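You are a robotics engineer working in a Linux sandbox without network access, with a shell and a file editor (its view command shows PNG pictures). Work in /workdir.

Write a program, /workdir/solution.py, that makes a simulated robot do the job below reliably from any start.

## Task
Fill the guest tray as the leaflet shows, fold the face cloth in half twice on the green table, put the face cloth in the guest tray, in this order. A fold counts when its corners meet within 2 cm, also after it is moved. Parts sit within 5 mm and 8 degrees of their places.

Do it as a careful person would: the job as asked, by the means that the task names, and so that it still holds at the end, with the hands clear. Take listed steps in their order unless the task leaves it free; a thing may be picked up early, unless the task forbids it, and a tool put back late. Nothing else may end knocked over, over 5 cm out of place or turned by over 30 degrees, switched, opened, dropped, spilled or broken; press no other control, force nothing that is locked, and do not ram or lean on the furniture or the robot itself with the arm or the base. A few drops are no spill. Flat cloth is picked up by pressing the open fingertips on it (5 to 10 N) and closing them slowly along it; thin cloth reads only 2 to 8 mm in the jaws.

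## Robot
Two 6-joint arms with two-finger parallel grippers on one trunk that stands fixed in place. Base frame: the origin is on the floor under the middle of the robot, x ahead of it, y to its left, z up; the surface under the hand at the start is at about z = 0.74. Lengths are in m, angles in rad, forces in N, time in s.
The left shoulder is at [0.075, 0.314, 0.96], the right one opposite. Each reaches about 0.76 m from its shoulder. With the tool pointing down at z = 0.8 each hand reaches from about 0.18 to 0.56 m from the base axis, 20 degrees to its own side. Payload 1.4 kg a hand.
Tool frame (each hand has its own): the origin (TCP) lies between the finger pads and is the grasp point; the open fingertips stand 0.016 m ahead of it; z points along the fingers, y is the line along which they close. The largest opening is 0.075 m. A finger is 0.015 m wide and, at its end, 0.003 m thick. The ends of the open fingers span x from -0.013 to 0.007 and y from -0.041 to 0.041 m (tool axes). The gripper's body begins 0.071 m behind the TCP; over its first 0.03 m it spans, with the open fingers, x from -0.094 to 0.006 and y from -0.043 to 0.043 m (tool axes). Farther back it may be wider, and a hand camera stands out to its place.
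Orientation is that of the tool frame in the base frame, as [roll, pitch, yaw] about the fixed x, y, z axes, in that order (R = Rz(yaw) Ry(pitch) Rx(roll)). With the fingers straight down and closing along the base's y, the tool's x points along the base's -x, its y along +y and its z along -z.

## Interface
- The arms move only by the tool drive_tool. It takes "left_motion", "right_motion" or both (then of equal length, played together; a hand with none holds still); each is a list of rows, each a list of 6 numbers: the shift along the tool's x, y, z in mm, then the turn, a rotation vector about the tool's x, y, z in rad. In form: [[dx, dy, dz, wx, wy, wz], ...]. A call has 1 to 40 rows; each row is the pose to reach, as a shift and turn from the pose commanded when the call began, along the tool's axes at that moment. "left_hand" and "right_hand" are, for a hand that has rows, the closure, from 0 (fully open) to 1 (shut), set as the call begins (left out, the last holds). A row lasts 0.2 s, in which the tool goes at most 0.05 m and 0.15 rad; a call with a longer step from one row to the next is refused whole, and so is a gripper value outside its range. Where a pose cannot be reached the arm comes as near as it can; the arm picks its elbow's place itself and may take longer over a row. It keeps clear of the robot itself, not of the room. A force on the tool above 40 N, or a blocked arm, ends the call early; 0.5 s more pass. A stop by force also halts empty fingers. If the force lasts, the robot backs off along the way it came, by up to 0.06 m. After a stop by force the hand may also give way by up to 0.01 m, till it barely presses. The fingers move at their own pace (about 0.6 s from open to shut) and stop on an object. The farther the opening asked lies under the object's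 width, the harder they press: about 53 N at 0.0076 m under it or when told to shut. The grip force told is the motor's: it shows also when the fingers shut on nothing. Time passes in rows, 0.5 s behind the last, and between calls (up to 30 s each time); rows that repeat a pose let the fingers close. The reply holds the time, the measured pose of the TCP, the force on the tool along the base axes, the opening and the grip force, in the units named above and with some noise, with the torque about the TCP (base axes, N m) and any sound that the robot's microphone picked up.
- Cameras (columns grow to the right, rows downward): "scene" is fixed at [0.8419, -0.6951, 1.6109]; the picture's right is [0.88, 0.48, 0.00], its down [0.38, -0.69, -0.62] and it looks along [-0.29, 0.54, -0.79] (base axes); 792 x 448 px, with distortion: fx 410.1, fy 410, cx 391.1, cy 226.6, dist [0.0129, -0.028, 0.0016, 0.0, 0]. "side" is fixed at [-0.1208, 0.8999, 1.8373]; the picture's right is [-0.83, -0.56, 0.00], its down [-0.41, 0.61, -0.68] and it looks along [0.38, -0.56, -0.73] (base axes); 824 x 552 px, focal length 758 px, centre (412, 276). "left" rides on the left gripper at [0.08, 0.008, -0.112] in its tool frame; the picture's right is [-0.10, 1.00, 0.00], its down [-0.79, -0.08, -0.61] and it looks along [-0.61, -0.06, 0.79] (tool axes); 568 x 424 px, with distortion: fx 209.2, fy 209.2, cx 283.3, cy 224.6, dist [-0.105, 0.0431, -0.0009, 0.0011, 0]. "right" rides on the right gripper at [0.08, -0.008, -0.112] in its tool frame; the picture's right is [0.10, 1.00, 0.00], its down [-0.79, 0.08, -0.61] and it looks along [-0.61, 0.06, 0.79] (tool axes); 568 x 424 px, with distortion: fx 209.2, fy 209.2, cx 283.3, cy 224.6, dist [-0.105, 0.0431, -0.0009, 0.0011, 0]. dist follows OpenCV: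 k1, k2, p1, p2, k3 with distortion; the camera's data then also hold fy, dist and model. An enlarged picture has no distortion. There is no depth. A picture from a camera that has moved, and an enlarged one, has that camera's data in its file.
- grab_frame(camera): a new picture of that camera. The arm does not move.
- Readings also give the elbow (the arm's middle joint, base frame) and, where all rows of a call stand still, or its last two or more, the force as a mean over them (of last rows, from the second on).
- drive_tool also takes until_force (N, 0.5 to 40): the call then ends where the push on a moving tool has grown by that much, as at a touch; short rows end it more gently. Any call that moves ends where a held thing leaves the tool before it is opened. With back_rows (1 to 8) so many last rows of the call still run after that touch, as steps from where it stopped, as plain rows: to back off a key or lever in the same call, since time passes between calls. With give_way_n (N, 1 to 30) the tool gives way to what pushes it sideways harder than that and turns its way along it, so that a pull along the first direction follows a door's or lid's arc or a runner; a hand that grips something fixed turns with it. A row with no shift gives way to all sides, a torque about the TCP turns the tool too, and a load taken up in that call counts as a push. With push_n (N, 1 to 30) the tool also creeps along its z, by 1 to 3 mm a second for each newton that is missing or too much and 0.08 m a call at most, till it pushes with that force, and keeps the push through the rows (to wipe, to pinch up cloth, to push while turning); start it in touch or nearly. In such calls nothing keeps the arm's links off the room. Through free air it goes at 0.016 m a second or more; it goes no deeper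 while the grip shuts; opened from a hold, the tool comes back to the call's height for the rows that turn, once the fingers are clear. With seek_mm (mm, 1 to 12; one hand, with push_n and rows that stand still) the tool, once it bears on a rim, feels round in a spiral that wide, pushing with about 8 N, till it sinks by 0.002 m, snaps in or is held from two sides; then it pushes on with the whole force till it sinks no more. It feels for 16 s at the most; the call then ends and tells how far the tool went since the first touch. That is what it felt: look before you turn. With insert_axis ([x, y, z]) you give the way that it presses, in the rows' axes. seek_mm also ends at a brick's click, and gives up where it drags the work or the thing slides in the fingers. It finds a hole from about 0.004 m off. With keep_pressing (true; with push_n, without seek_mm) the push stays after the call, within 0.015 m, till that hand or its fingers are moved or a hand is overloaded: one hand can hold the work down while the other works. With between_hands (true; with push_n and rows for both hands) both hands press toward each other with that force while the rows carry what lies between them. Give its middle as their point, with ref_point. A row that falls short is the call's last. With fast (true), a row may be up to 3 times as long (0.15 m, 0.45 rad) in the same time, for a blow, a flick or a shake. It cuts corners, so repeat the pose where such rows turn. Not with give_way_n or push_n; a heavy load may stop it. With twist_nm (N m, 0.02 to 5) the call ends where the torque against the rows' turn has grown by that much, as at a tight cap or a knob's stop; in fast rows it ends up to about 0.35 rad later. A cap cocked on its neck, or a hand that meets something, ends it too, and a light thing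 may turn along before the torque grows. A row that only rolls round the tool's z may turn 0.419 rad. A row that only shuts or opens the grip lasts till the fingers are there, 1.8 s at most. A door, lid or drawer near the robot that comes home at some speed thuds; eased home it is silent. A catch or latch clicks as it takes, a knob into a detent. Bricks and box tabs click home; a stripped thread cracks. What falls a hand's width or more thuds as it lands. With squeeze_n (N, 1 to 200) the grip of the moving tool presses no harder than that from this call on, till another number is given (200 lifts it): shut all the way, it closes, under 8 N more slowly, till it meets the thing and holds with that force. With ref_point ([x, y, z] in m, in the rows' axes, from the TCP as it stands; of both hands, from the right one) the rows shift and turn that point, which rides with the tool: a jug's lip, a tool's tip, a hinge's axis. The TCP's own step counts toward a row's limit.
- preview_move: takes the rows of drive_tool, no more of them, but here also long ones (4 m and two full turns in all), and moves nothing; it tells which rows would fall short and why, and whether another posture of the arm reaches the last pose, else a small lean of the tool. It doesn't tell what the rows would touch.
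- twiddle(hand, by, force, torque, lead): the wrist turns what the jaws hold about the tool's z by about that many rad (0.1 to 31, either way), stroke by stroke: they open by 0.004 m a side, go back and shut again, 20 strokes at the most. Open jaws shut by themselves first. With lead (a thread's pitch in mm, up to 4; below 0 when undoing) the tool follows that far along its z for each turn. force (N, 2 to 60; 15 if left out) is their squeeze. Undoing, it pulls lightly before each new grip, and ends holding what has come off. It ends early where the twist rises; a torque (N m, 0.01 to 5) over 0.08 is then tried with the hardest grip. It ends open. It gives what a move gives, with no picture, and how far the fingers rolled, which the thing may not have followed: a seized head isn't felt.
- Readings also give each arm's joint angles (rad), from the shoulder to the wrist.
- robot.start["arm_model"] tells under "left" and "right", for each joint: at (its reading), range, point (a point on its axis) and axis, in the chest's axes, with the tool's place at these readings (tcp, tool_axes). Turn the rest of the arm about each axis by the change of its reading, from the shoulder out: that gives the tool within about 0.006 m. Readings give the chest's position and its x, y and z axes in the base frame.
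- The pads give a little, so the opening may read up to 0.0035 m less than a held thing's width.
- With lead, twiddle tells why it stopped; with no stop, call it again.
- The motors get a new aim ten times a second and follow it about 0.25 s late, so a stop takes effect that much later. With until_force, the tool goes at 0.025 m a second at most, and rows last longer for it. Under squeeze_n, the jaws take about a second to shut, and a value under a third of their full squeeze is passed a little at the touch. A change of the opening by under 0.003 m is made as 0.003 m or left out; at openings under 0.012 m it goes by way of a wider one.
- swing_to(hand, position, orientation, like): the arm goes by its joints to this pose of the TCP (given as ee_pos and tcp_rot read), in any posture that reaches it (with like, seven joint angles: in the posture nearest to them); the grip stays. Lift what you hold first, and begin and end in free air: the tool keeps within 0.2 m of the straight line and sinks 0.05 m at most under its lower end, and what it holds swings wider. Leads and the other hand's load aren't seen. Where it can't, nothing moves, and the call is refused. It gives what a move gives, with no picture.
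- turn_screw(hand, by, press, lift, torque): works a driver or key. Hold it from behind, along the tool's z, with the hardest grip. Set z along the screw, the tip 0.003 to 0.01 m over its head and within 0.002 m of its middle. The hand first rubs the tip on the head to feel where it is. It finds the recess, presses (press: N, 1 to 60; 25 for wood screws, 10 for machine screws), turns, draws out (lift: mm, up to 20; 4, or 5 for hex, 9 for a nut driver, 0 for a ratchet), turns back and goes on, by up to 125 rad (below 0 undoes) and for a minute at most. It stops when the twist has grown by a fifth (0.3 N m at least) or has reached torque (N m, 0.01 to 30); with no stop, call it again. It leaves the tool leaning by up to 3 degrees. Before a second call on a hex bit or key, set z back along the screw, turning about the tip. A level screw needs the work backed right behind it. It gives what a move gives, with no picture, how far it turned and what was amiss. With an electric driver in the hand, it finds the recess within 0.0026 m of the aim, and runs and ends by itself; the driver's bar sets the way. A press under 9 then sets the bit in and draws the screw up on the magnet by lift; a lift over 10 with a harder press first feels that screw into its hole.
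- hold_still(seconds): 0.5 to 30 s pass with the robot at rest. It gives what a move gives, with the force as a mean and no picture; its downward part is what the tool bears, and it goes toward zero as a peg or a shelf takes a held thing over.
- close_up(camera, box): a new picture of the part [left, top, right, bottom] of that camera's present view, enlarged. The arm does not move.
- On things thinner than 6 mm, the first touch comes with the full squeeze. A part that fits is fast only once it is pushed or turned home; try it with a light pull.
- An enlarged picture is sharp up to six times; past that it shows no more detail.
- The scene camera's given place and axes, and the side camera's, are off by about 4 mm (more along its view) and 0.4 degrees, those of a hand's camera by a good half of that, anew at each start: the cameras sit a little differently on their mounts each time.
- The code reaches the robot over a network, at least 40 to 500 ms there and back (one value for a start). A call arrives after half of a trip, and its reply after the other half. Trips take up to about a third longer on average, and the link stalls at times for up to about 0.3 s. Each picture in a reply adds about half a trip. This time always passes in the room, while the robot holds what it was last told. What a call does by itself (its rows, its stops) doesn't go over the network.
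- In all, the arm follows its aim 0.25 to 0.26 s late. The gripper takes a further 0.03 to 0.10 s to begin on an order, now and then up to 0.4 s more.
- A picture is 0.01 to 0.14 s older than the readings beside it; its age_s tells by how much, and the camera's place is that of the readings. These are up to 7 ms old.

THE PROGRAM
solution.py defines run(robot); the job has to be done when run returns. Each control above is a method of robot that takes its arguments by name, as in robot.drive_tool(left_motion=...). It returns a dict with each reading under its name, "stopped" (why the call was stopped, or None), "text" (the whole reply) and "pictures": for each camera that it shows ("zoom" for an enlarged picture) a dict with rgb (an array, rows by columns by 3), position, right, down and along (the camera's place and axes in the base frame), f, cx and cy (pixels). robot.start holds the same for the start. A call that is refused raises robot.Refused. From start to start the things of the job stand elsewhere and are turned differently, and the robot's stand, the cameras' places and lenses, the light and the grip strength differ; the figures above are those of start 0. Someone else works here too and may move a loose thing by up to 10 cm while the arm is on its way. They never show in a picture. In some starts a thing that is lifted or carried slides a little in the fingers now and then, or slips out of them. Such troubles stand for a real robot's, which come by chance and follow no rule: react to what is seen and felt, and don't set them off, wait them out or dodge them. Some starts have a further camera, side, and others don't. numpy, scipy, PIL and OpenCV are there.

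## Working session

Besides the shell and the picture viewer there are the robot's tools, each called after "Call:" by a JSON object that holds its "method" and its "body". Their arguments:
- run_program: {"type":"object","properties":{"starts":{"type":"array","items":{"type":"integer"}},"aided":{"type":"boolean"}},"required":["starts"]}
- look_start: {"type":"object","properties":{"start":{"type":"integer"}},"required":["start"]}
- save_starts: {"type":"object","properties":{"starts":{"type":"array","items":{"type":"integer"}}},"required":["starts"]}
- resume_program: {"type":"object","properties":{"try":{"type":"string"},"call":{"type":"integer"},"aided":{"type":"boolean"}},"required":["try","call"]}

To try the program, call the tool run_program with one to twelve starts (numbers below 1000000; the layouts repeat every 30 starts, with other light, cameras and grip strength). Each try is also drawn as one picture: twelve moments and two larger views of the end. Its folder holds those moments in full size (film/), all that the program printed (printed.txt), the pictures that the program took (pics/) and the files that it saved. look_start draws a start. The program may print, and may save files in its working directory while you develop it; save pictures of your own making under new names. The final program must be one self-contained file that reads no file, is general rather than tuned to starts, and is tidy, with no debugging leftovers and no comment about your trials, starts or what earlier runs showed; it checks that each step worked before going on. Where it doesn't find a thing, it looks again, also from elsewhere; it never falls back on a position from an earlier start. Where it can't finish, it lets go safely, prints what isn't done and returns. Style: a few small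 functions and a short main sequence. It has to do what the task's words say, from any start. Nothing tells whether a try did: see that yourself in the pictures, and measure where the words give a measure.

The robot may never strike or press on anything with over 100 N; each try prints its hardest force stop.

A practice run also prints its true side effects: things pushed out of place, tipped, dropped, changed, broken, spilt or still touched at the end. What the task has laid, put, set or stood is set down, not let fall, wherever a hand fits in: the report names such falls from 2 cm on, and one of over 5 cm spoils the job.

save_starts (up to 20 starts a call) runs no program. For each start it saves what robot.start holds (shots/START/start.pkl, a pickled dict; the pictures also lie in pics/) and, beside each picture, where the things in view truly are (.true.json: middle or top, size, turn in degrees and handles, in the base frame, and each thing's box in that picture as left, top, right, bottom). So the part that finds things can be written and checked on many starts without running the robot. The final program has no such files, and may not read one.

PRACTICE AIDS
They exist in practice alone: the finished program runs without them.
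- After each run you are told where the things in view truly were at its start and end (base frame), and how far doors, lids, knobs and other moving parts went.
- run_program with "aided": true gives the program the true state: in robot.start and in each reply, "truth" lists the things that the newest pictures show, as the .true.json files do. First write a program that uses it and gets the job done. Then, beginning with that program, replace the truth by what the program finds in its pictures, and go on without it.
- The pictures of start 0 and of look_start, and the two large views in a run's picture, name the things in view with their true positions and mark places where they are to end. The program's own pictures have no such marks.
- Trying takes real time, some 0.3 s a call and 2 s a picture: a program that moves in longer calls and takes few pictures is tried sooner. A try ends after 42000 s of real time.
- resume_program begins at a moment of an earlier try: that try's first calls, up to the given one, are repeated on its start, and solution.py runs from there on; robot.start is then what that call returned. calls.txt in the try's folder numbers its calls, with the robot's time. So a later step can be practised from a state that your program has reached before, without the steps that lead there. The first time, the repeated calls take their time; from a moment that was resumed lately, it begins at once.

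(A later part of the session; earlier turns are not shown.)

```bash
cd /workdir && cat src/kin.py src/cam.py src/rig.py
```

```text
import contextlib
import itertools

import cv2
import numpy as np
from scipy import ndimage, optimize
from scipy.linalg import block_diag
from scipy.spatial import ConvexHull, cKDTree
from scipy.spatial.transform import Rotation, Slerp

# ---------------------------------------------------------------- kinematics

TABLE_Z = 0.74
SIDES = {"left": 1, "right": -1}
BASE_X, BASE_Y, SHOULDER_Z, SHOULDER_OUT = 0.06, 0.3, 0.96, 0.02
UPPER_ARM, FOREARM, FOREARM_BEND, WRIST = 0.264, np.hypot(0.245, 0.06), np.arctan2(0.06, 0.245), 0.074
WRIST_TO_TCP = np.array([0.044, 0.0, 0.1663])
TOOL_AT_REST = np.array([[0.0, 0, 1], [0, 1, 0], [-1, 0, 0]])
UP = np.array([0.0, 0.0, 1.0])


def turn(axis, angle):
    """Rotation matrix about the x (0), y (1) or z (2) axis."""
    i, j = (axis + 1) % 3, (axis + 2) % 3
    m = np.eye(3)
    m[i, i] = m[j, j] = np.cos(angle)
    m[j, i] = np.sin(angle)
    m[i, j] = -m[j, i]
    return m


def unit(v):
    v = np.asarray(v, float)
    return v / np.maximum(np.linalg.norm(v, axis=-1, keepdims=True), 1e-12)


def wrap(angle):
    return (angle + np.pi) % (2 * np.pi) - np.pi


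def hand_axes(heading, lean=0.0, roll=0.0):
    """Tool axes: fingers down, leant towards the heading, then rolled about themselves."""
    return turn(2, heading) @ turn(1, np.pi - lean) @ turn(2, -roll)


def forward(side, q):
    """TCP position and tool axes for six joint angles."""
    s = SIDES[side]
    a1, a2, a3 = q[1], q[1] + q[2] - FOREARM_BEND, q[1] + q[2] + q[3]
    out = SHOULDER_OUT + UPPER_ARM * np.sin(a1) + FOREARM * np.sin(a2) + WRIST * np.sin(a3)
    high = SHOULDER_Z + UPPER_ARM * np.cos(a1) + FOREARM * np.cos(a2) + WRIST * np.cos(a3)
    swivel = turn(2, -s * q[0])
    axes = swivel @ turn(1, a3 - np.pi / 2) @ turn(2, s * (q[4] - np.pi / 2)) @ turn(0, -s * q[5]) @ TOOL_AT_REST
    return np.array([BASE_X, s * BASE_Y, high]) + out * swivel[:, 0] + axes @ WRIST_TO_TCP, axes


def inverse(side, position, axes):
    """Six joint angles for a TCP pose, or None beyond the arm's length."""
    s = SIDES[side]
    w = position - axes @ WRIST_TO_TCP - [BASE_X, s * BASE_Y, SHOULDER_Z]
    swivel = np.arctan2(w[1], w[0])
    m = turn(2, -swivel) @ axes @ TOOL_AT_REST.T
    a3 = np.arctan2(-m[2, 0], m[0, 0]) + np.pi / 2
    out, high = np.hypot(w[0], w[1]) - SHOULDER_OUT - WRIST * np.sin(a3), w[2] - WRIST * np.cos(a3)
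    cos_bend = (out ** 2 + high ** 2 - UPPER_ARM ** 2 - FOREARM ** 2) / (2 * UPPER_ARM * FOREARM)
    if abs(cos_bend) > 1:
        return None
    bend = np.arccos(cos_bend)
    a1 = np.arctan2(out, high) - np.arctan2(FOREARM * np.sin(bend), UPPER_ARM + FOREARM * np.cos(bend))
    return np.array([-s * swivel, a1, bend + FOREARM_BEND, wrap(a3 - a1 - bend - FOREARM_BEND),
                     np.pi / 2 + s * np.arcsin(np.clip(m[1, 0], -1, 1)), -s * np.arctan2(-m[1, 2], m[1, 1])])


def jacobian(side, q):
    """Shift and turn of the TCP, in base axes, per radian of each joint."""
    p, axes = forward(side, q)
    columns = []
    for step in np.eye(6) * 1e-5:
        p2, axes2 = forward(side, q + step)
        d = axes2 @ axes.T
        columns.append(np.r_[p2 - p, d[2, 1], d[0, 2], d[1, 0]] / 1e-5)
    return np.array(columns).T


# ------------------------------------------------------------------ pictures

class View:
    """One picture with its camera's pose (axes: right, down, along as columns)."""

    def __init__(self, picture):
        self.rgb = picture["rgb"]
        self.size = np.array(self.rgb.shape[1::-1])
        self.position = np.array(picture["position"], float)
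        self.axes = Rotation.from_matrix(np.array([picture[k] for k in ("right", "down", "along")]).T).as_matrix()
        self.focal = np.array([picture["f"], picture.get("fy", picture["f"])])
        self.centre = np.array([picture["cx"], picture["cy"]]) - 0.5
        self.dist = np.array(picture.get("dist", np.zeros(5)), float)

    def project(self, points, pose=None):
        """Pixels of points; those behind or far beside the camera land far outside the picture."""
        position, axes = pose or (self.position, self.axes)
        c = (np.asarray(points, float) - position) @ axes
        depth = np.maximum(c[..., 2], 1e-4)
        x, y = c[..., 0] / depth, c[..., 1] / depth
        k1, k2, p1, p2, k3 = self.dist
        r2 = np.minimum(x * x + y * y, 4.0)
        gain = 1 + r2 * (k1 + r2 * (k2 + r2 * k3))
        xc, yc = np.clip(x, -2, 2), np.clip(y, -2, 2)
        return np.stack([x * gain + 2 * p1 * xc * yc + p2 * (r2 + 2 * xc * xc),
                         y * gain + 2 * p2 * xc * yc + p1 * (r2 + 2 * yc * yc)], -1) * self.focal + self.centre

    def rays(self, pixels):
        flat = ((np.asarray(pixels, float) - self.centre) / self.focal).reshape(-1, 1, 2)
        flat = cv2.undistortPointsIter(flat, np.eye(3), self.dist, None, None, (cv2.TERM_CRITERIA_COUNT, 30, 0))
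        return unit(np.c_[flat[:, 0], np.ones(len(flat))] @ self.axes.T).reshape(*np.shape(pixels)[:-1], 3)

    def on_level(self, pixels, z):
        """Where the rays of the pixels meet the level z."""
        rays = self.rays(pixels)
        return self.position + rays * ((z - self.position[2]) / np.minimum(rays[..., 2:], -1e-3))

    def inside(self, pixels, margin=0):
        return np.all((pixels >= margin) & (pixels <= self.size - 1 - margin), -1)

    def scale(self, points):
        """Pixels per metre at the points."""
        return self.focal[0] / np.maximum((points - self.position) @ self.axes[:, 2], 0.01)


def sample(image, pixels):
    """Bilinear values of an image at pixels of any shape."""
    flat = np.clip(pixels.reshape(-1, 2), -1e4, 1e4).astype(np.float32)
    grid = np.resize(flat, (-(-max(len(flat), 1) // 512), 512, 2))
    values = cv2.remap(image, grid, None, cv2.INTER_LINEAR, borderMode=cv2.BORDER_REPLICATE)
    return values.reshape(-1, *image.shape[2:])[:len(flat)].reshape(*pixels.shape[:-1], *image.shape[2:])


# ----------------------------------------------------------------- the robot

OPENING = 0.075
TIP = 0.016
BACKLASH = np.array([2.5, 0.5, 0.3, 0.5, 2.0, 1.2]) / 1000


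class Trouble(Exception):
    """A step did not work."""


class Slip(Trouble):
    """What was between the fingers has left them."""


class Unknown:
    """Numbers that are fitted to pictures, with a Gaussian prior."""

    def __init__(self, value, spread):
        self.value = np.array(value, float)
        self.prior = self.value.copy()
        self.spread = np.broadcast_to(spread, self.value.shape)


def spin(vector):
    return cv2.Rodrigues(np.array(vector, float))[0]


def ring(radius, count=48):
    angles = np.arange(count) * 2 * np.pi / count
    return radius * np.c_[np.cos(angles), np.sin(angles)]


def block(low, high, step=0.015):
    """Points that fill a box."""
    spans = [np.linspace(a, b, int(np.ceil(abs(b - a) / step)) + 1) for a, b in zip(low, high)]
    return np.stack(np.meshgrid(*spans, indexing="ij"), -1).reshape(-1, len(spans))


def rod(a, b, radius):
    """Points on a cylinder from a to b."""
    across = np.linalg.svd(np.subtract(b, a)[None])[2][1:]
    return (np.linspace(a, b, 5)[:, None] + ring(radius, 8) @ across).reshape(-1, 3)


def plate(*sections):
    """Points on a finger from its sections (z, least x, inner y, outer y)."""
    cuts = np.concatenate([np.linspace(a, b, 4) for a, b in zip(sections, sections[1:])])
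    return np.concatenate([block((x, inner, z), (0.006, outer, z)) for z, x, inner, outer in cuts])


FINGER = [plate((TIP, -0.005, 0, 0.003), (-0.012, -0.031, 0.001, 0.007)),
          plate((-0.012, -0.031, 0.001, 0.007), (-0.037, -0.054, 0.002, 0.016)),
          plate((-0.037, -0.054, 0.002, 0.016), (-0.053, -0.096, 0.004, 0.022), (-0.085, -0.096, 0.005, 0.029))]
HAND = [block((-0.096, -0.046, -0.102), (0.006, 0.046, -0.066), 0.025),
        rod((-0.044, 0, -0.1), (-0.044, 0, -0.17), 0.032),
        block((-0.02, -0.014, -0.13), (0.08, 0.014, -0.118), 0.03),
        block((-0.012, -0.018, -0.012), (0.012, 0.018, 0.012)) @ turn(1, 0.66) + [0.0875, 0, -0.123]]


def hand_solids(position, axes, gap):
    """The fingers, the gripper's body and, last, its camera, as convex clouds of points."""
    fingers = [(piece + [0, gap / 2, 0]) * [1, s, 1] for piece in FINGER for s in (1, -1)]
    return [points @ axes.T + position for points in fingers + HAND]


HULL = np.concatenate(hand_solids(0, np.eye(3), 0.05))
HULL = HULL[ConvexHull(HULL).vertices]
TRUNK = [block((-0.08, -0.42, 0.81), (0.13, 0.42, 0.88), 0.08), rod((0, 0, 0.88), (0, 0, 1.7), 0.04)]


class Arm:
    """An arm's readings, its command, and the calibration that gives its true pose."""

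    def __init__(self, side, start):
        self.side = side
        self.base = np.array([BASE_X, SIDES[side] * BASE_Y, SHOULDER_Z])
        self.limits = np.delete(start["arm_model"][side]["range"], 2, 0) + [0.03, -0.03]
        self.limits[2, 0] = FOREARM_BEND + 0.12
        self.offsets = Unknown([0, 0.012, 0, 0, 0, 0], [0.015, 0.015, 0.015, 0.07, 0.03, 0.05])
        self.stand = Unknown([0, 0, 0, 0, -0.015], [0.015, 0.005, 0.005, 0.01, 0.01])
        self.mount = Unknown(np.zeros(6), [0.003] * 3 + [0.004] * 3)
        self.way, self.trim = np.ones(6), np.zeros(6)
        self.read(start)
        self.goal = self.q.copy()
        self.sent = self.parked = self.parked_bulk = self.load = self.hold = None

    def read(self, reply):
        self.reading = np.delete(reply[self.side + "_joint angles"], 2)
        self.q = self.reading - BACKLASH * self.way
        self.gap = reply[self.side + "_finger_gap"]

    def bend(self, q):
        """How far the joints truly are from their readings."""
        pitch = q[1] + q[2] + q[3]
        return self.offsets.value + [0, 0, 0, 0.012 * np.sin(pitch), 0.0075 * (q[4] - np.pi / 2) * np.cos(pitch), 0]

    def pose(self, q=None):
        """True TCP position and tool axes."""
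        q = self.q if q is None else q
        position, axes = forward(self.side, q + self.bend(q))
        tilt = spin([*self.stand.value[3:], 0])
        return tilt @ (position - self.base) + self.base + self.stand.value[:3], tilt @ axes

    def aim(self):
        return self.pose(self.goal)

    def solve(self, position, axes, margin=0.0):
        """Joint readings that put the tool truly at the pose, or None."""
        tilt = spin([*self.stand.value[3:], 0])
        q = inverse(self.side, (position - self.base - self.stand.value[:3]) @ tilt + self.base, tilt.T @ axes)
        if q is not None:
            q = q - self.bend(q - self.bend(q))
            if np.all(q > self.limits[:, 0] + margin) and np.all(q < self.limits[:, 1] - margin):
                return q
        return None

    def bearing(self, point):
        return np.arctan2(point[1] - self.base[1], point[0] - self.base[0])

    def distance(self, point):
        return np.hypot(point[1] - self.base[1], point[0] - self.base[0])

    def solids(self, q=None, gap=None):
        """The links and the hand as convex clouds of points."""
        q = self.q if q is None else q
        out = turn(2, -SIDES[self.side] * q[0])[:, 0]
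        pitches = np.cumsum(q[1:4]) - [0, FOREARM_BEND, 0]
        links = np.outer(np.sin(pitches), out) + np.outer(np.cos(pitches), UP)
        shoulder = self.base + SHOULDER_OUT * out
        elbow, wrist, knuckle = shoulder + np.cumsum(links * [[UPPER_ARM], [FOREARM], [WRIST]], 0)
        over, ahead = (np.sin(a) * UP - np.cos(a) * out for a in pitches[1:])
        return [rod(shoulder - 0.05 * links[0], elbow + 0.05 * links[0], 0.05),
                rod(elbow + 0.03 * over - 0.04 * links[1], wrist + 0.035 * links[1], 0.055),
                rod(knuckle - 0.04 * ahead, knuckle + 0.1 * ahead, 0.043),
                *hand_solids(*self.pose(q), self.gap if gap is None else gap)]

    def leeway(self, q):
        """How much nearer to its trunk the robot would let the hand come."""
        position, axes = forward(self.side, q)
        return box_distance(HULL @ axes.T + position, *TRUNK[0][[0, -1]]).min() - 0.036

    def bulk(self, q):
        return cKDTree(np.concatenate(self.solids(q)))

    def lead(self):
        """What the command must be ahead of the goal for the joints to overcome their friction."""
        reach = self.distance(forward(self.side, self.goal)[0])
        up = np.array([5.5, 7 + 32 * reach, 15, 14.5, 13.5, 13]) / 1000
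        down = np.array([5.5, max(75 * reach - 4.5, 12), 21, 15.5, 14, 13]) / 1000
        return np.where(self.way > 0, up, -down) + self.way * BACKLASH + self.trim

    def command(self, goal):
        """Take the next goal; the joint command that brings the arm there."""
        step = goal - self.goal
        back = step * self.way < -0.0005
        self.way[back] *= -1
        self.trim[back] = 0
        self.goal = goal.copy()
        return goal + self.lead()

    def nudge(self, step):
        """Aim the resting joints a small step on, with the lead that they were found to need."""
        back, on = step * self.way < 0, step * self.way > 0
        self.trim += self.goal - self.q
        self.trim[on] = (np.maximum(self.trim * self.way, -0.003) * self.way)[on]
        self.way[back] *= -1
        self.trim[back] = -0.002 * self.way[back]
        self.goal = self.q + step


class Rig:
    """Moves the arms along joint paths, and takes pictures."""

    def __init__(self, robot):
        self.robot = robot
        self.arms = self.left, self.right = [Arm(side, robot.start) for side in SIDES]
        self.scene_error = Unknown(np.zeros(6), [0.004, 0.004, 0.008] + [0.007] * 3)
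        self.tints, self.screen = {}, None
        self.lenses = {camera: View(robot.start["pictures"][camera]) for camera in ("scene", *SIDES)}
        for arm in self.arms:
            position, axes = forward(arm.side, np.delete(robot.start["arm_model"][arm.side]["at"], 2))
            lens = self.lenses[arm.side]
            arm.eye = (lens.position - position) @ axes, axes.T @ lens.axes
            self.take_over(arm)

    def read(self, reply):
        for arm in self.arms:
            arm.read(reply)
        return reply

    def take_over(self, arm):
        """Command the pose where the arm is, so that the commanded pose is known."""
        arm.sent = forward(arm.side, arm.reading)
        try:
            self.read(self.robot.swing_to(hand=arm.side, position=arm.sent[0].tolist(),
                                          orientation=Rotation.from_matrix(arm.sent[1]).as_euler("xyz").tolist(),
                                          like=np.insert(arm.reading, 2, 0).tolist()))
        except self.robot.Refused as why:
            log("take_over refused", why)
        arm.goal, arm.trim = arm.q.copy(), np.zeros(6)

    def play(self, paths, gaps=None, squeeze=None):
        """Run equally long joint paths, and set the finger gaps as they begin."""
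        poses = {arm: [arm.sent] + [forward(arm.side, arm.command(q)) for q in path] for arm, path in paths.items()}
        poses = spaced(poses, 0.048, 0.145)
        for first in range(0, len(next(iter(poses.values()))), 40):
            call = {arm.side + "_hand": float(np.clip(1 - gap / OPENING, 0, 1)) for arm, gap in (gaps or {}).items()}
            call.update({"squeeze_n": squeeze} if squeeze else {})
            for arm in paths:
                origin, axes = arm.sent
                batch = poses[arm][first:first + 40]
                call[arm.side + "_motion"] = [
                    np.r_[(p - origin) @ axes * 1000, Rotation.from_matrix(axes.T @ r).as_rotvec()].tolist()
                    for p, r in batch]
                arm.sent = batch[-1]
            reply = self.read(self.robot.drive_tool(**call))
            if reply["stopped"] or "short" in reply["text"]:
                log("STOPPED", reply["stopped"], [t for t in reply["text"].split("\n") if "short" in t])
                miss = max(np.linalg.norm((arm.pose()[0] - arm.aim()[0])[:2]) for arm in paths)
                for arm in paths:
                    self.take_over(arm)
                if "left the tool" in str(reply["stopped"]):
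                    raise Slip("the load has slipped")
                if reply["stopped"] or miss > 0.02:
                    raise Trouble("the move was cut short")
                return

    def follow(self, waypoints, speed=0.15, **grip):
        """Move tools in straight lines through equally many true poses."""
        poses = spaced({arm: [arm.aim(), *way] for arm, way in waypoints.items()}, speed / 5, min(speed, 0.11))
        paths = {arm: [arm.solve(*pose) for pose in way] for arm, way in poses.items()}
        if any(q is None for path in paths.values() for q in path):
            raise Trouble("a pose is out of reach")
        self.play(paths, **grip)

    def swing(self, goals, **grip):
        """Move arms evenly by their joints."""
        count = 1 + int(max(np.abs(q - arm.goal).max() for arm, q in goals.items()) / 0.1)
        self.play({arm: np.linspace(arm.goal, q, count + 1)[1:] for arm, q in goals.items()}, **grip)

    def grip(self, gaps, squeeze=None, rows=3):
        self.play({arm: [arm.goal] * rows for arm in gaps}, gaps, squeeze)

    def rest(self, seconds=0.5):
        self.read(self.robot.hold_still(seconds=seconds))

    def settle(self, arm, position, within, joints=range(5), weights=(1, 1, 1), rounds=3):
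        """Work off what friction has left between the TCP and a position, with as few joints as will do."""
        for _ in range(rounds):
            miss = (position - arm.pose()[0]) * weights
            log("miss", miss * 1000)
            if np.linalg.norm(miss) < within:
                break
            if np.abs(arm.goal - arm.q).max() > 0.025:
                self.follow({arm: [(arm.aim()[0] + 0.8 * miss, arm.aim()[1])] * 3})
                continue
            levers = jacobian(arm.side, arm.q)[:3] * np.c_[list(weights)]
            options = []
            for chosen in map(list, itertools.chain(*[itertools.combinations(joints, count) for count in (1, 2, 3)])):
                step = np.zeros(6)
                step[chosen] = np.clip(np.linalg.lstsq(levers[:, chosen], miss, rcond=0.05)[0], -0.04, 0.04)
                cost = np.sum((miss - levers @ step) ** 2) + np.sum((0.002 * levers[:, chosen]) ** 2) + 0.03 ** 2 * step @ step
                options.append((cost, step))
            step = min(options, key=lambda option: option[0])[1]
            before, way = arm.q.copy(), arm.way.copy()
            arm.nudge(step)
            self.play({arm: [arm.goal] * 3})
            log("nudge", (step * 1000).round(1), ((arm.q - before) * 1000).round(1), way * arm.way, (arm.trim * arm.way * 1000).round(1))

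    def other(self, arm):
        return self.left if arm is self.right else self.right

    def clearance(self, arm, points, neighbour=None):
        """Distance from points of one arm to the trunk, its own base and the other arm, parked unless given."""
        return np.minimum.reduce([box_distance(points, *TRUNK[0][[0, -1]]) - 0.012,
                                  box_distance(points - arm.base, (0, 0, -0.1), (0, 0, 0)) - 0.085,
                                  (neighbour or self.other(arm).parked_bulk).query(points, distance_upper_bound=0.07)[0] - 0.025])

    def look(self, arm=None, around=None):
        """A picture from a hand's camera or the scene camera, enlarged to show the given points."""
        camera = arm.side if arm else "scene"
        lens = self.lenses[camera]
        box = None
        if around is not None:
            pixels = lens.project(around, eye_pose(arm, arm.q) if arm else None)
            middle, half = (pixels.max(0) + pixels.min(0)) / 2, np.ptp(pixels, axis=0) / 2
            half = lens.size * max(*(half / lens.size), 1 / 12)
            if half[0] < 0.45 * lens.size[0]:
                middle = np.clip(middle, half, lens.size - half)
                box = np.r_[middle - half, middle + half].round().astype(int).tolist()
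        if box:
            picture = self.robot.close_up(camera=camera, box=box)["pictures"]["zoom"]
        else:
            picture = self.robot.grab_frame(camera=camera)["pictures"][camera]
        return Shot(picture, self, arm)


def spaced(poses, step, angle):
    """Poses after the first, with more in between, so that no tool goes farther than step or turns more than angle."""
    result = {arm: [] for arm in poses}
    for i in range(len(next(iter(poses.values()))) - 1):
        legs = {arm: (way[i + 1][0] - way[i][0], Rotation.from_matrix(way[i + 1][1] @ way[i][1].T).as_rotvec())
                for arm, way in poses.items()}
        count = 1 + int(max(max(np.linalg.norm(d) / step, np.linalg.norm(w) / angle) for d, w in legs.values()))
        for arm, (d, w) in legs.items():
            position, axes = poses[arm][i]
            result[arm] += [(position + d * t, spin(w * t) @ axes) for t in np.arange(1, count + 1) / count]
    return result


def nudged(position, axes, error):
    return position + axes @ error[:3], axes @ spin(error[3:])


def eye_pose(arm, q):
    position, axes = arm.pose(q)
    return nudged(position + axes @ arm.eye[0], axes @ arm.eye[1], arm.mount.value)


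class Shot(View):
    """A picture whose camera pose follows the calibration, with what the robot hides marked."""

    def __init__(self, picture, rig, arm):
        super().__init__(picture)
        self.arm, self.q = arm, arm.q.copy() if arm else None
        self.given, self.screen = (self.position, self.axes), rig.screen
        self.error = Unknown(np.zeros(6), [0.0007] * 3 + [0.0025] * 3) if arm else rig.scene_error
        self.unknowns = [self.error] + ([arm.offsets, arm.stand, arm.mount] if arm else [])
        self.position, self.axes = self.pose()
        self.smooth = cv2.GaussianBlur(self.rgb.astype(np.float32), (0, 0), 0.8)
        self.hidden = np.zeros(self.rgb.shape[:2], np.uint8)
        for solid in TRUNK + [s for other in rig.arms for s in (other.solids()[3:-2] if other is arm else other.solids())]:
            self.hide(solid)
        self.tint = rig.tints[arm] = table_tint(self, rig.tints.get(arm))
        keep(self)

    def pose(self):
        return nudged(*(eye_pose(self.arm, self.q) if self.arm else self.given), self.error.value)

    def hide(self, solid, margin=0.001):
        solid = solid[(solid - self.position) @ self.axes[:, 2] > 0.02]
        if len(solid) > 2:
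            hull = cv2.convexHull(np.clip(self.project(solid), -2e4, 2e4).astype(np.int32))
            cv2.fillConvexPoly(self.hidden, hull, 255)
            cv2.polylines(self.hidden, [hull], True, 255, int(3 + 2 * margin * self.scale(solid).mean()))

    def open(self, pixels):
        """Which pixels lie in the picture and are not hidden."""
        return self.inside(pixels, 2) & (sample(self.hidden, pixels) == 0)

    def sees(self, points):
        """Which points are hidden neither by the robot nor by the leaflet."""
        ways = self.position - points
        ways = ways * np.minimum(1, 0.27 / np.maximum(ways[..., 2:], 1e-3))
        blocked = [self.screen.clearance(points + share * ways) < 0.01 for share in np.linspace(0.05, 1, 12)]
        return self.open(self.project(points)) & ~np.any(blocked, 0)

    def colours(self, pixels=None):
        """Colours relative to the table's."""
        return chroma(self.smooth if pixels is None else sample(self.smooth, pixels)) - self.tint

    def painted(self, paint):
        """How well each pixel suits a colour."""
        return paint(self.colours()).astype(np.float32)
```

```bash
cd /workdir && cat src/scene.py src/handle.py && cat dev.py exp/cyc.py exp/m1.py exp/d8.py
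```

```text
# ----------------------------------------------------------------- the scene

STANDING = [np.eye(3)]
LEANING = [spin(at_level(way, 0.0)) for angle in (0.15, 0.3) for way in ring(angle, 10)]
LYING = [turn(2, angle) @ turn(1, np.pi / 2) for angle in np.radians(np.arange(0, 360, 20))]


def leeway_to_turn(axes, angle):
    """How freely a part may turn about each axis as it is fitted standing, leaning or lying."""
    return (0.003, 0.003, 1e-4) if axes[2, 2] > 0.999 else (angle, angle, 1e-4) if axes[2, 2] > 0.7 else (0.003, 0.003, angle)


class Heap:
    """The space that the crumpled cloth may fill: what looks like cloth from somewhere and bare from nowhere."""

    def __init__(self, cells, shots):
        self.cells = cells[self.filled(cells, shots) > 0.5]
        self.tree = cKDTree(np.r_[self.cells, [[0, 0, 0]]])

    @staticmethod
    def filled(cells, shots):
        cloth = bare = 0
        for shot in shots:
            c, seen = shot.colours(shot.project(cells)), shot.sees(cells)
            cloth = cloth + seen * is_cloth(c) * ramp(c[:, 2], -1.8, -1.4) / min(len(shots), 2)
            bare = np.maximum(bare, seen * (1 - is_cloth(c)) * ramp(c[:, 1], 0.15, 0.05) * np.maximum(is_table(c), ramp(c[:, 0], 0.2, 0.3)))
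        return np.minimum(cloth, 1) - 2 * bare

    def clearance(self, points):
        """Distance to the cloth, which may be brushed."""
        gap = np.minimum(self.tree.query(points, distance_upper_bound=0.06)[0], 0.06) - 0.006
        return np.maximum(gap, 0.009 + 0.3 * gap)


class Scene:
    """Where everything is."""

    def __init__(self, rig, table, tray, leaflet):
        self.rig, self.table, self.tray, self.leaflet = rig, table, tray, leaflet
        self.parts, self.heap, self.outline = make_parts(), None, None

    def spots(self, step, inset=0.0):
        """A grid on the table around the leaflet."""
        spots = self.table.world(at_level(block(inset - self.table.size / 2, self.table.size / 2 - inset, step), 0))
        return spots[self.leaflet.clearance(spots) > inset]

    def clearances(self, points, but=None):
        """Distances from points to each thing on the table."""
        return [points[..., 2] - TABLE_Z, self.tray.clearance(points), self.leaflet.clearance(points) - 0.012,
                *[part.clearance(points) - 0.003 for part in self.parts if part.frame and part is not but],
                *([self.heap.clearance(points)] if self.heap and self.heap is not but else [])]

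    def room(self, arm, q, gap=None, but=None, neighbour=None):
        """What is free around the links, the fingers, the gripper's body and the load, thing by thing."""
        solids = arm.solids(q, gap)
        groups = [np.concatenate(solids[a:b]) for a, b in ((1, 3), (3, 9), (9, 13))]
        if arm.load:
            but = arm.load
            origin, axes = carried(arm.pose(q), arm.hold)
            groups.append(but.corners[::4] @ axes.T + origin)
        points, firsts = np.concatenate(groups), np.cumsum([0] + [len(group) for group in groups[:-1]])
        gaps = np.minimum.reduceat(self.clearances(points, but) + [self.rig.clearance(arm, points, neighbour)], firsts, 1)
        gaps[-1, 2] = min(gaps[-1, 2], arm.leeway(q) + 0.007)
        return gaps - [0.008, 0.001, 0.007, 0.0][:len(groups)]

    def seat(self, part):
        """Where a part's foot belongs, and how deep it lies under the rim around it."""
        if part.name == "soap":
            return self.parts[0].world([0, 0, 0.006]), 0.016
        return self.tray.world([*self.tray.pockets[part.name][:2], self.tray.floor]), self.tray.deck - self.tray.floor

    def resting(self, part, spots, axes):
        """The origins of a part that stands or lies with its middle over these spots of the table or the tray."""
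        ground = self.tray.covers(spots) * np.where(self.tray.local(spots)[..., 1] > 0.048, Tray.deck, Tray.floor)
        middle = ground + (part.height / 2 if axes[2, 2] > 0.7 else part.radius)
        return at_level(spots, TABLE_Z + middle) - axes[:, 2] * part.height / 2

    def locate(self, part, shots, postures):
        """Find a loose part where it was or else anywhere in one of the postures; tells whether it is seen."""
        def evidence(pose):
            part.put(*pose, (0.008, 0.008, 0.0005, *leeway_to_turn(pose[1], 0.2)))
            share = fit_part(part, shots, 0.005)
            origin, axes = part.pose()
            return share + likeness(part, shots, origin[None], axes[:, 2])[0], (origin, axes)
        before = part.frame and part.pose()
        best = evidence(before) if before else (0, None)
        if best[0] < 1.2:
            spots, found = self.spots(0.006), []
            for other in self.parts:
                spots = spots[other.clearance(at_level(spots, TABLE_Z + 0.02)) > 0] if other.stowed else spots
            for axes in postures:
                origins = self.resting(part, spots, axes)
                found += [(score, (origin, axes)) for origin, score in peaks(origins, likeness(part, shots, origins, axes[:, 2]), 4, 0.015)]
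            if part.name == "balm":
                for axes in LEANING:
                    origin = self.seat(part)[0] + 0.009 * (UP - axes[:, 2])
                    found.append((likeness(part, shots, origin[None], axes[:, 2])[0], (origin, axes)))
            best = max([best] + [evidence(pose) for score, pose in sorted(found, key=first)[-6:] if score > 0.2], key=first)
        pose = best[1] if best[0] > 1.05 else before
        log("locate", part.name, best[0], pose and pose[0], pose and pose[1][:, 2], true_things().get(part.name, {}).get("centre"))
        part.frame = None
        if pose:
            part.put(*pose)
        return best[0] > 1.05

    def follow_tray(self, shots, place=None):
        """Fit the tray, with what is in it, where it was or at a new place; tells whether it is there."""
        stowed = [part for part in self.parts if part.stowed]
        places = [self.tray.local(part.pose()[0]) for part in stowed]
        tray = Tray(place or self.tray.place.value, [part.name for part in stowed])
        reach = max((0.015 if place else 0.008) * shot.scale(tray.pose()[0]) for shot in shots)
        share = refine(shots, [tray], [tray.place] + [shot.error for shot in shots if shot.arm], np.geomspace(max(reach, 4), 2.5, 4))
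        log("tray", share, tray.place.value)
        if share > 0.42:
            self.tray = tray
            for part, place in zip(stowed, places):
                part.put(tray.world(place), part.pose()[1])
        return share > 0.42

    def find_tray_again(self, shots):
        """Look for a tray that was moved, in one shot after the other."""
        turns = self.tray.place.value[2] + np.radians(np.arange(-87, 88, 3))
        return self.follow_tray(shots) or any(
            self.follow_tray(shots, find_oblong(shot, is_wood, Tray.size, TABLE_Z + 0.015, turns)) for shot in shots)

    def loose(self):
        return [part for part in self.parts if not part.stowed and all(arm.load is not part for arm in self.rig.arms)]

    def update(self, shots, postures):
        """Take in new shots; gives the loose parts that they don't show."""
        cells = (self.spots(0.01)[:, None] + np.outer(np.arange(0.004, 0.07, 0.01), UP)).reshape(-1, 3)
        self.heap = Heap(cells, shots)
        return [part for part in self.loose() if not self.locate(part, shots, postures)]

    def overview(self):
        return self.rig.look(None, self.table.world(block((-0.35, -0.45, 0), (0.25, 0.45, 0.06), 1)))


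def carried(tool, hold):
    """A held part's pose, from the tool's pose and the tool's pose in the part's frame."""
    axes = tool[1] @ hold[1].T
    return tool[0] - axes @ hold[0], axes


# -------------------------------------------------------------- free movement

DRAWN_IN = np.array([0.0, 0.0, 1.3, 1.4, 0.0, 0.0])
DETOURS = sorted(itertools.product((0, 0.1, 0.25, 0.5, 1), repeat=2), key=sum)


def joint_path(knots, step):
    return [q for a, b in zip(knots, knots[1:]) for q in np.linspace(a, b, 2 + int(np.abs(b - a).max() / step))[1:]]


def route(scene, arm, goal, gap=None):
    """The postures on the most direct way to the goal that keeps clear of everything."""
    def room(postures):
        return min(scene.room(arm, q, gap, neighbour=neighbour).min() for q in postures)
    other = scene.rig.other(arm)
    neighbour = other.bulk(other.goal)
    enough = min(0.02, room([arm.goal, goal]) - 0.002)
    ways = []
    for shares in DETOURS:
        knots = [arm.goal, *[q + share * (DRAWN_IN - q) * [0, 1, 1, 1, 0, 0] for q, share in zip((arm.goal, goal), shares)], goal]
        ways.append((room(joint_path(knots, 0.05)), knots))
        if ways[-1][0] >= enough:
            break
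    least, knots = max(ways, key=first)
    if least < min(enough - 0.006, 0.003):
        raise Trouble("there is no free way")
    return knots


def travel(scene, arm, goal, gap=None):
    """Bring an arm to rest at a posture."""
    if goal is None:
        raise Trouble("a pose is out of reach")
    if np.abs(goal - arm.goal).max() > 1e-6:
        knots = route(scene, arm, goal, gap)
        path = joint_path(knots, 0.1)
        behind = [q for q in [arm.goal] + path if np.abs(q - goal).max() > 1e-6]
        ending = [goal + share * (behind[-1] - goal) for share in (0.3, 0.06, 0, 0)]
        scene.rig.play({arm: behind[1:] + ending}, gap and {arm: gap})


def make_way(scene, worker=None):
    """Park the arms, first the one that can get away."""
    arms = [arm for arm in scene.rig.arms if arm is not worker]
    with contextlib.suppress(Trouble):
        travel(scene, arms[-1], arms[-1].parked)
    for arm in arms:
        travel(scene, arm, arm.parked)


def look_round(scene, places=(0, 2, 7)):
    """Shots from some of each hand's lookouts and from the scene camera."""
    shots = []
    for arm in sorted(scene.rig.arms, key=lambda arm: np.allclose(arm.goal, arm.parked)):
        for place in places:
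            travel(scene, arm, lookout(arm, *LOOKOUTS[place]))
            shots.append(scene.rig.look(arm))
        travel(scene, arm, arm.parked)
    return [scene.overview()] + shots


# -------------------------------------------------------- handling the cloth

TOE = np.array([0.002, 0.0, TIP])
STIFFNESS = np.array([90, 90, 90, 18, 14, 14])
NIP_SQUEEZE, EMPTY, WIDEST_ROLL = 25, 0.0007, 1.8


def tips_at(spot, height, axes):
    """The tool's pose that has the fingertips at a height over a spot of the table."""
    return at_level(spot, TABLE_Z + height) - axes @ TOE, axes


def tips(pose):
    return pose[0] + pose[1] @ TOE


def shifted(pose, way):
    return pose[0] + at_level(way, 0.0), pose[1]


def within_reach(arm, pose):
    """The pose, leaned outwards or inwards about the fingertips as far as the arm needs to reach it."""
    aside = turn(2, arm.bearing(tips(pose)))[:, 1]
    for lean in sorted(np.arange(-0.9, 1.7, 0.04), key=abs):
        leaned = tips_at(tips(pose), tips(pose)[2] - TABLE_Z, spin(-lean * aside) @ pose[1])
        q = arm.solve(*leaned, 0.12)
        if q is not None and arm.leeway(q) > 0.003:
            return leaned
    raise Trouble("a pose is out of reach")


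def reaching(arm, spot, height, heading, lean=0.0):
    """The tool's pose over a spot that comes nearest to a heading and an outward lean."""
    roll = np.clip(heading - arm.bearing(spot), -WIDEST_ROLL, WIDEST_ROLL)
    return within_reach(arm, tips_at(spot, height, hand_axes(arm.bearing(spot), lean, roll)))


def heading_of(arm, pose):
    """Where the hand's camera faces, as an angle near the arm's bearing."""
    return arm.bearing(pose[0]) + wrap(angle_of(pose[1][:, 1]) - np.pi / 2 - arm.bearing(pose[0]))


def footings(scene, arm, spot, across, gap):
    """The rating and the tool's pose for each way that the fingertips can stand level on a spot."""
    for way, lean in itertools.product((1, -1), (0.05, -0.2, 0.28, -0.42, 0.5, 0.7, 0.88)):
        pose = tips_at(spot, 0, hand_axes(angle_of(way * leftwards(across)), lean))
        rating = ease(arm, pose, np.array([0.05, 0.05, 0.15, 0.05, 0.05, 0.05]))
        if rating is not None:
            rating -= lean ** 2 + crowding(scene, arm, lifted(pose, 0.003), None, gap)
            if rating > -np.inf:
                yield rating, pose


def is_free(scene, ways):
    """Whether the arms can go through equally many poses together and meet nothing but the table top."""
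    ways = spaced({arm: [way[0], *way] for arm, way in ways.items()}, 0.05, 0.2)
    paths = {arm: [arm.solve(*pose, 0.01) for pose in way] for arm, way in ways.items()}
    if any(q is None for path in paths.values() for q in path):
        dev_why("reach", [[i for i, q in enumerate(path) if q is None] for path in paths.values()])
        return False
    for arm, path in paths.items():
        other = scene.rig.other(arm)
        for i, q in enumerate(path):
            room = scene.room(arm, q, 0.03, neighbour=other.bulk(paths[other][i] if other in paths else other.goal))
            room[0, 1] = np.inf
            if room.min() < 0:
                dev_why(arm.side, i, len(path), np.unravel_index(room.argmin(), room.shape), room.min())
                return False
    return True


def pressing(arm, pose, force):
    """The posture to aim at for the fingertips to press down with a force at this pose."""
    q = arm.solve(*pose)
    if q is None:
        raise Trouble("a pose is out of reach")
    levers = jacobian(arm.side, q)
    lift = levers[2] + np.cross(levers[3:].T, pose[1] @ TOE)[:, 2]
    return np.clip(q - force * lift / STIFFNESS, *arm.limits.T)


def hover(scene, poses, gap):
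    for arm, pose in poses.items():
        travel(scene, arm, arm.solve(*lifted(pose, HOVER)), max(gap, 1e-4))


def touch_down(scene, poses, force):
    """Press the hovering fingertips on the cloth at poses on the table; gives the poses at which they have met it."""
    rig = scene.rig
    rig.follow({arm: [lifted(pose, 0.03)] * 3 for arm, pose in poses.items()}, 0.07)
    for arm, pose in poses.items():
        rig.settle(arm, lifted(pose, 0.03)[0], 0.0025, weights=(1, 1, 0.2), rounds=2)
    rig.follow({arm: [lifted(arm.aim(), -0.03)] * 2 for arm in poses}, 0.06)
    poses = {arm: lifted(pose, arm.pose()[0][2] - pose[0][2] - 0.002) for arm, pose in poses.items()}
    rig.play({arm: [pressing(arm, pose, share * force) for share in (0.5, 1, 1)] for arm, pose in poses.items()})
    log("pressed", [((tips(pose) - TABLE_Z * UP) * 1000, (tips(arm.pose()) - tips(pose)) * 1000, DEV["last"][arm.side + "_wrist_force"]) for arm, pose in poses.items()])
    return poses


def rub(scene, poses, shifts, force, rows, **grip):
    """Move pressing fingertips evenly along the table."""
    shares = [*np.linspace(0, 1, rows + 1)[1:], 1, 1]
    scene.rig.play({arm: [pressing(arm, shifted(pose, share * shifts[arm]), force) for share in shares]
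                    for arm, pose in poses.items()}, **grip)
    return {arm: shifted(pose, shifts[arm]) for arm, pose in poses.items()}


def nip(scene, poses, shifts, force=6):
    """Pinch up the cloth, shifting the hands as they close for one finger to stay; gives the points that are held."""
    poses = touch_down(scene, poses, force)
    poses = rub(scene, poses, shifts, force, 4, gaps={arm: 0.0 for arm in poses}, squeeze=NIP_SQUEEZE)
    log("shut", [(arm.gap * 1000, (tips(arm.pose()) - tips(pose)) * 1000) for arm, pose in poses.items()])
    held = {arm: tips(arm.pose())[:2] for arm in poses}
    carry(scene, {arm: [lifted(pose, 0.005), lifted(pose, 0.025)] for arm, pose in poses.items()})
    return held


def carry(scene, ways, speed=0.14):
    """Move the hands that hold the cloth."""
    scene.rig.follow(ways, speed)
    if min(arm.gap for arm in ways) < EMPTY:
        raise Trouble("the cloth is not in the fingers")


def lift_off(scene, arms):
    try:
        scene.rig.follow({arm: [lifted(arm.pose(), 0.015), reaching(arm, tips(arm.pose()), 0.09, heading_of(arm, arm.pose()))]
                          for arm in arms}, 0.1)
    except Trouble:
        scene.rig.swing({arm: arm.q - [0, 0.2, 0, 0, 0, 0] for arm in arms})


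def release(scene, arms):
    scene.rig.grip({arm: 0.04 for arm in arms})
    lift_off(scene, arms)


def set_down(scene, poses, inward, height):
    """Bring pinched points down at poses on the table, drawing the cloth straight behind them, and let go."""
    carry(scene, {arm: [lifted(shifted(pose, 0.012 * inward), height + 0.035), *[lifted(pose, height + 0.014)] * 3]
                  for arm, pose in poses.items()}, 0.06)
    for arm, pose in poses.items():
        scene.rig.settle(arm, lifted(pose, height + 0.014)[0], 0.002, weights=(1, 1, 0.3))
    scene.rig.follow({arm: [lifted(arm.aim(), pose[0][2] + height - arm.pose()[0][2])] * 2 for arm, pose in poses.items()}, 0.05)
    log("set down", [(arm.pose()[0] - pose[0]) * 1000 for arm, pose in poses.items()])
    release(scene, poses)


def let_go(scene):
    """After a mishap, lower what the hands still hold of the cloth on to the work place and take them away."""
    def holds(arm):
        return EMPTY < arm.gap < 0.028 and tips(arm.pose())[2] > TABLE_Z + 0.05
    for arm in sorted(scene.rig.arms[::-1], key=holds):
        spot, heading = tips(arm.pose()), heading_of(arm, arm.pose())
        with contextlib.suppress(Trouble):
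            if holds(arm) and not holds(scene.rig.other(arm)):
                make_way(scene, arm)
                stages = [(0.1, spot[2] - TABLE_Z), *np.linspace((0.13, spot[2] - TABLE_Z), (0.18, 0.035), 5)]
                way = [reaching(arm, work_place(scene) + [ahead, 0], height, heading) for ahead, height in stages]
                while way and not is_free(scene, {arm: way}):
                    way.pop()
                scene.rig.follow({arm: [arm.aim(), *way]})
        with contextlib.suppress(Trouble):
            scene.rig.grip({arm: 0.045})
            if tips(arm.pose())[2] < TABLE_Z + 0.07:
                lift_off(scene, [arm])


def best_footing(scene, spot, across, gap, shift):
    """The arm and the tool's pose that are best for pressing on a spot and moving on from there."""
    options = [(rating, arm, pose) for arm in scene.rig.arms for rating, pose in footings(scene, arm, spot, across, gap)
               if is_free(scene, {arm: [pose, shifted(pose, shift), lifted(shifted(pose, shift), 0.03)]})]
    if not options:
        raise Trouble("the cloth is out of reach")
    return max(options, key=first)[1:]


def smooth_out(scene, spot, way):
    """Hold the cloth down at a spot with one finger while the other strokes it the given way."""
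    arm, pose = best_footing(scene, spot, way, OPENING, way * OPENING / 2)
    tilted = tips_at(spot, 0, spin(at_level(leftwards(way), 0.0) * -0.05) @ pose[1])
    hover(scene, {arm: tilted}, 0)
    poses = touch_down(scene, {arm: tilted}, 3)
    for gap in np.linspace(0, OPENING, 4)[1:]:
        poses = rub(scene, poses, {arm: way * OPENING / 6}, 3, 1, gaps={arm: gap})
    lift_off(scene, [arm])
import pickle,glob,json,sys,time
for f in open('/workdir/src/ORDER').read().split(): exec(compile(open(f'/workdir/src/{f}.py').read(),f'/workdir/src/{f}.py','exec'))
exec(open('/workdir/src/devhead.py').read())
sys.path.insert(0,'/workdir')
from mont import mont
np.set_printoptions(precision=4,suppress=True,linewidth=200)
def joints(o,side): return np.delete(np.array(o[side+'_joint angles']),2)
def truth(s):
    T={}
    for k in (s%30,s%30+30):
      for f in glob.glob(f'/workdir/shots/{k}/pics/*.true.json'):
        for t in json.load(open(f))['things']:
            n=t['name'].split()[-1]
            if 'cheese' in t['name']: continue
            if n=='tray' and 'top' in t: n='bay'
            T[{'tube':'balm'}.get(n,n)]=dict(t,c=np.array(t.get('centre',t.get('top'))))
    return T
class FakeRobot:
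    class Refused(Exception): pass
    def __init__(s,k): s.start=pickle.load(open(f'/workdir/shots/{k}/start.pkl','rb'))
    def swing_to(s,**k): return s.start
    def grab_frame(s,camera): return s.start
    def close_up(s,camera,box): return dict(pictures=dict(zoom=s.start['pictures'][camera]))
def load(run):
    """shots of a run as Shot objects with frozen poses"""
    D=pickle.load(open(f'{run}/shots.pkl','rb')); out=[]
    for d in D['shots']:
        s=Shot.__new__(Shot); s.__dict__.update(d); s.rgb=cv2.imdecode(d['rgb'],1); s.hidden=cv2.imdecode(d['hidden'],0)
        s.size=np.array(s.rgb.shape[1::-1]); s.arm=None; s.given=(s.position,s.axes); s.error=Unknown(np.zeros(6),[0.0007]*3+[0.0025]*3); s.unknowns=[s.error]
        s.screen=Leaflet(D['extra']['leaflet']); out.append(s)
    return out,D['extra']
def ready(s):
    s.smooth=cv2.GaussianBlur(s.rgb.astype(np.float32),(0,0),0.8); return s
def dots(im,shot,P,col,r=0):
    for u in shot.project(P).reshape(-1,2):
        if shot.inside(u): cv2.circle(im,(int(round(u[0])),int(round(u[1]))),r,col,-1)
def overlay(shot,bodies,hid=True):
    im=shot.rgb.copy()
    if hid: im[cv2.morphologyEx(shot.hidden,cv2.MORPH_GRADIENT,np.ones((2,2)))>0]=(255,0,255)
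    for b in bodies:
        o,R=b.pose()
        if hasattr(b,'outlines'):
            for P,_,_ in b.outlines((shot.position-o)@R): dots(im,shot,P@R.T+o,(0,255,255))
        else: dots(im,shot,b.corners(),(0,0,255),2)
    return im
def show(p,u,Z=300):
    m=Match(u,p,3); r=.04*u.scale(p.middle()); c=u.project(p.middle()); k=Z/2/r
    im=cv2.warpAffine(u.rgb,np.array([[k,0,Z/2-k*c[0]],[0,k,Z/2-k*c[1]]]),(Z,Z),flags=cv2.INTER_CUBIC)
    for Q,_,_ in p.outlines(p.local(u.position)):
        for v in (u.project(p.world(Q))-c)*k+Z/2: cv2.circle(im,tuple(v.round().astype(int)),1,(255,0,255),-1)
    for v in (m.pixels-c)*k+Z/2: cv2.circle(im,tuple(v.round().astype(int)),1,(0,255,255),-1)
    return im
def sheet(ims,name='v/s.png',cols=6):
    ims=list(ims); ims+=[ims[0]*0]*(-len(ims)%cols)
    cv2.imwrite(name,np.vstack([np.hstack(ims[i:i+cols]) for i in range(0,len(ims),cols)])[:,:,::-1])

def true_scene(s):
    rig=Rig(FakeRobot(s)); T=truth(s)
    for a in rig.arms: a.parked=a.goal=a.q=parking_posture(rig,a); a.parked_bulk=a.bulk(a.parked)
    T.setdefault('leaflet',dict(c=T['table']['c']+[.23,-.1,0],yaw=-90))
    yaw=lambda n:np.radians(T[n]['yaw'])
    sc=Scene(rig,Table([*T['table']['c'][:2],0]),Tray([*T['tray']['c'][:2],yaw('tray')]),Leaflet([*T['leaflet']['c'][:2],(yaw('leaflet')+np.pi/4)%(np.pi/2)-np.pi/4])); rig.screen=sc.leaflet
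    for p in sc.parts: p.put(at_level(T[p.name]['c'],TABLE_Z),np.eye(3))
    h=sc.heap=Heap.__new__(Heap); C=np.array(T['cloth']['corners']+T['cloth']['own_corners'])[:,:2].astype(np.float32); H=cv2.convexHull(C)
    h.cells=np.array([[*g[:2],z] for g in sc.spots(.01) for d in [cv2.pointPolygonTest(H,tuple(g[:2]),True)+.015] if d>0 for z in np.arange(.744,min(T['cloth']['top_z'],.76+d),.01)]); h.tree=cKDTree(h.cells)
    return sc

class Kin:
    class Refused(Exception): pass
    def __init__(s,S): s.p={d['side']:d['sent'] for d in S['arms']}; s.g={k:.04 for k in s.p}; s.start=s.rep()
    def rep(s):
        o=dict(t=0,text='t:',stopped=None)
        for k,p in s.p.items(): o.update({k+'_joint angles':np.insert(inverse(k,*p),2,0),k+'_finger_gap':max(s.g[k],.004),k+'_wrist_force':[0,0,0]})
        DEV['last']=o; return o
    def drive_tool(s,**k):
        for a in s.p:
            if a+'_motion' in k: r=np.array(k[a+'_motion'][-1]); p,R=s.p[a]; s.p[a]=(p+R@r[:3]/1000,R@spin(r[3:]))
            if a+'_hand' in k: s.g[a]=.075*(1-k[a+'_hand'])
        return s.rep()
    def __getattr__(s,n): return lambda **k:s.rep()
def kscene(f):
    D=pickle.load(open('/workdir/runs/'+f,'rb')); sc=dev_load(Kin(D),D)
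    def read(reply):
        for a in sc.rig.arms: a.read(reply); a.q=a.goal.copy()
        return reply
    sc.rig.read=read; return sc
def peek(scene,Q,i,note,h):
    DEV['note']=note; return layer_corners(scene,Q,i,h)
def from_packet(scene,k):
    Q=folded_to(scene,SIDE/2,.012); peek(scene,Q,0,'C2',.014)
    way=put_in_bay(scene,Q); make_way(scene); dev_zoom(scene,'LAID',.14); dev_save(scene,f'bay{k}.pkl')
    o=see_cloth(scene,.018); Q=quadrangle(o); log('folded',Q,side_lengths(Q),shortfalls(o,Q)); i=int((Q@way).argmax()); peek(scene,Q,i,'C3',.02)
    if k<2: peek(scene,Q,(i+1)%4,'C4',.02)
def cycle(scene,k):
    global BITE,NIP_GAP
    Q=spread(scene); log('FLAT',dev_cloth()); dev_save(scene,f'flat{k}.pkl')
    BITE=TUNE.get('nip',.032); NIP_GAP=BITE+.01
    try: fold_first(scene,Q)
    finally: BITE,NIP_GAP=.032,.042
    make_way(scene); dev_zoom(scene,'FOLD1',.16); dev_save(scene,f'strip{k}.pkl')
    Q=folded_to(scene,SIDE,.006); peek(scene,Q,3,'C1',.008); peek(scene,Q,0,'C0',.008)
    fold_second(scene,Q); make_way(scene); dev_zoom(scene,'FOLD2'); dev_save(scene,f'packet{k}.pkl')
    from_packet(scene,k)
def clear_bay(scene):
    for _ in range(3):
        if not scene.tray.covers(at_level(see_cloth(scene,.012).mean(0),TABLE_Z)): return
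        take_from_bay(scene); log('TAKEN',dev_cloth(),[dev_offset(scene,p) for p in scene.parts[2:]])
def guarded(scene,f,*a):
    try: f(scene,*a); return True
    except Trouble as t:
        log('TROUBLE',t); let_go(scene)
def run(robot):
    rig=Rig(Spy(robot)); rng=np.random.default_rng(int(abs(rig.lenses['scene'].position[0])*1e5)+PAR.get('seed',0)); scene=None
    try:
        table,tray,leaflet,shots=survey(rig)
        scene=Scene(rig,table,tray,leaflet)
        for s in shots: s.screen=leaflet
        take_stock(scene,[scene.overview(),shots[2],shots[4],shots[9],shots[11],shots[17]])
        log('MB',dev_mem()); fill_tray(scene); dev_save(scene); TUNE.update(PAR.get('fix',{}))
        for k in range(PAR['n']):
            if time.time()-DEV['t0']>PAR['limit']*60: break
            for name,v in PAR['vary'].items(): TUNE[name]=v[rng.integers(len(v))]
            log('TUNE',{n:TUNE[n] for n in PAR['vary']},round(time.time()-DEV['t0']))
            if k: guarded(scene,clear_bay)
            guarded(scene,cycle,k)
        make_way(scene); fill_tray(scene)
    except Exception:
        log(traceback.format_exc()); print(traceback.format_exc()[-200:])
    finally:
        dump(scene and dict(table=scene.table.place.value,tray=scene.tray.place.value,leaflet=scene.leaflet.place.value))
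def main(scene,rig,L,R):
    guarded(scene,from_packet,0); guarded(scene,clear_bay); guarded(scene,cycle,1)
```

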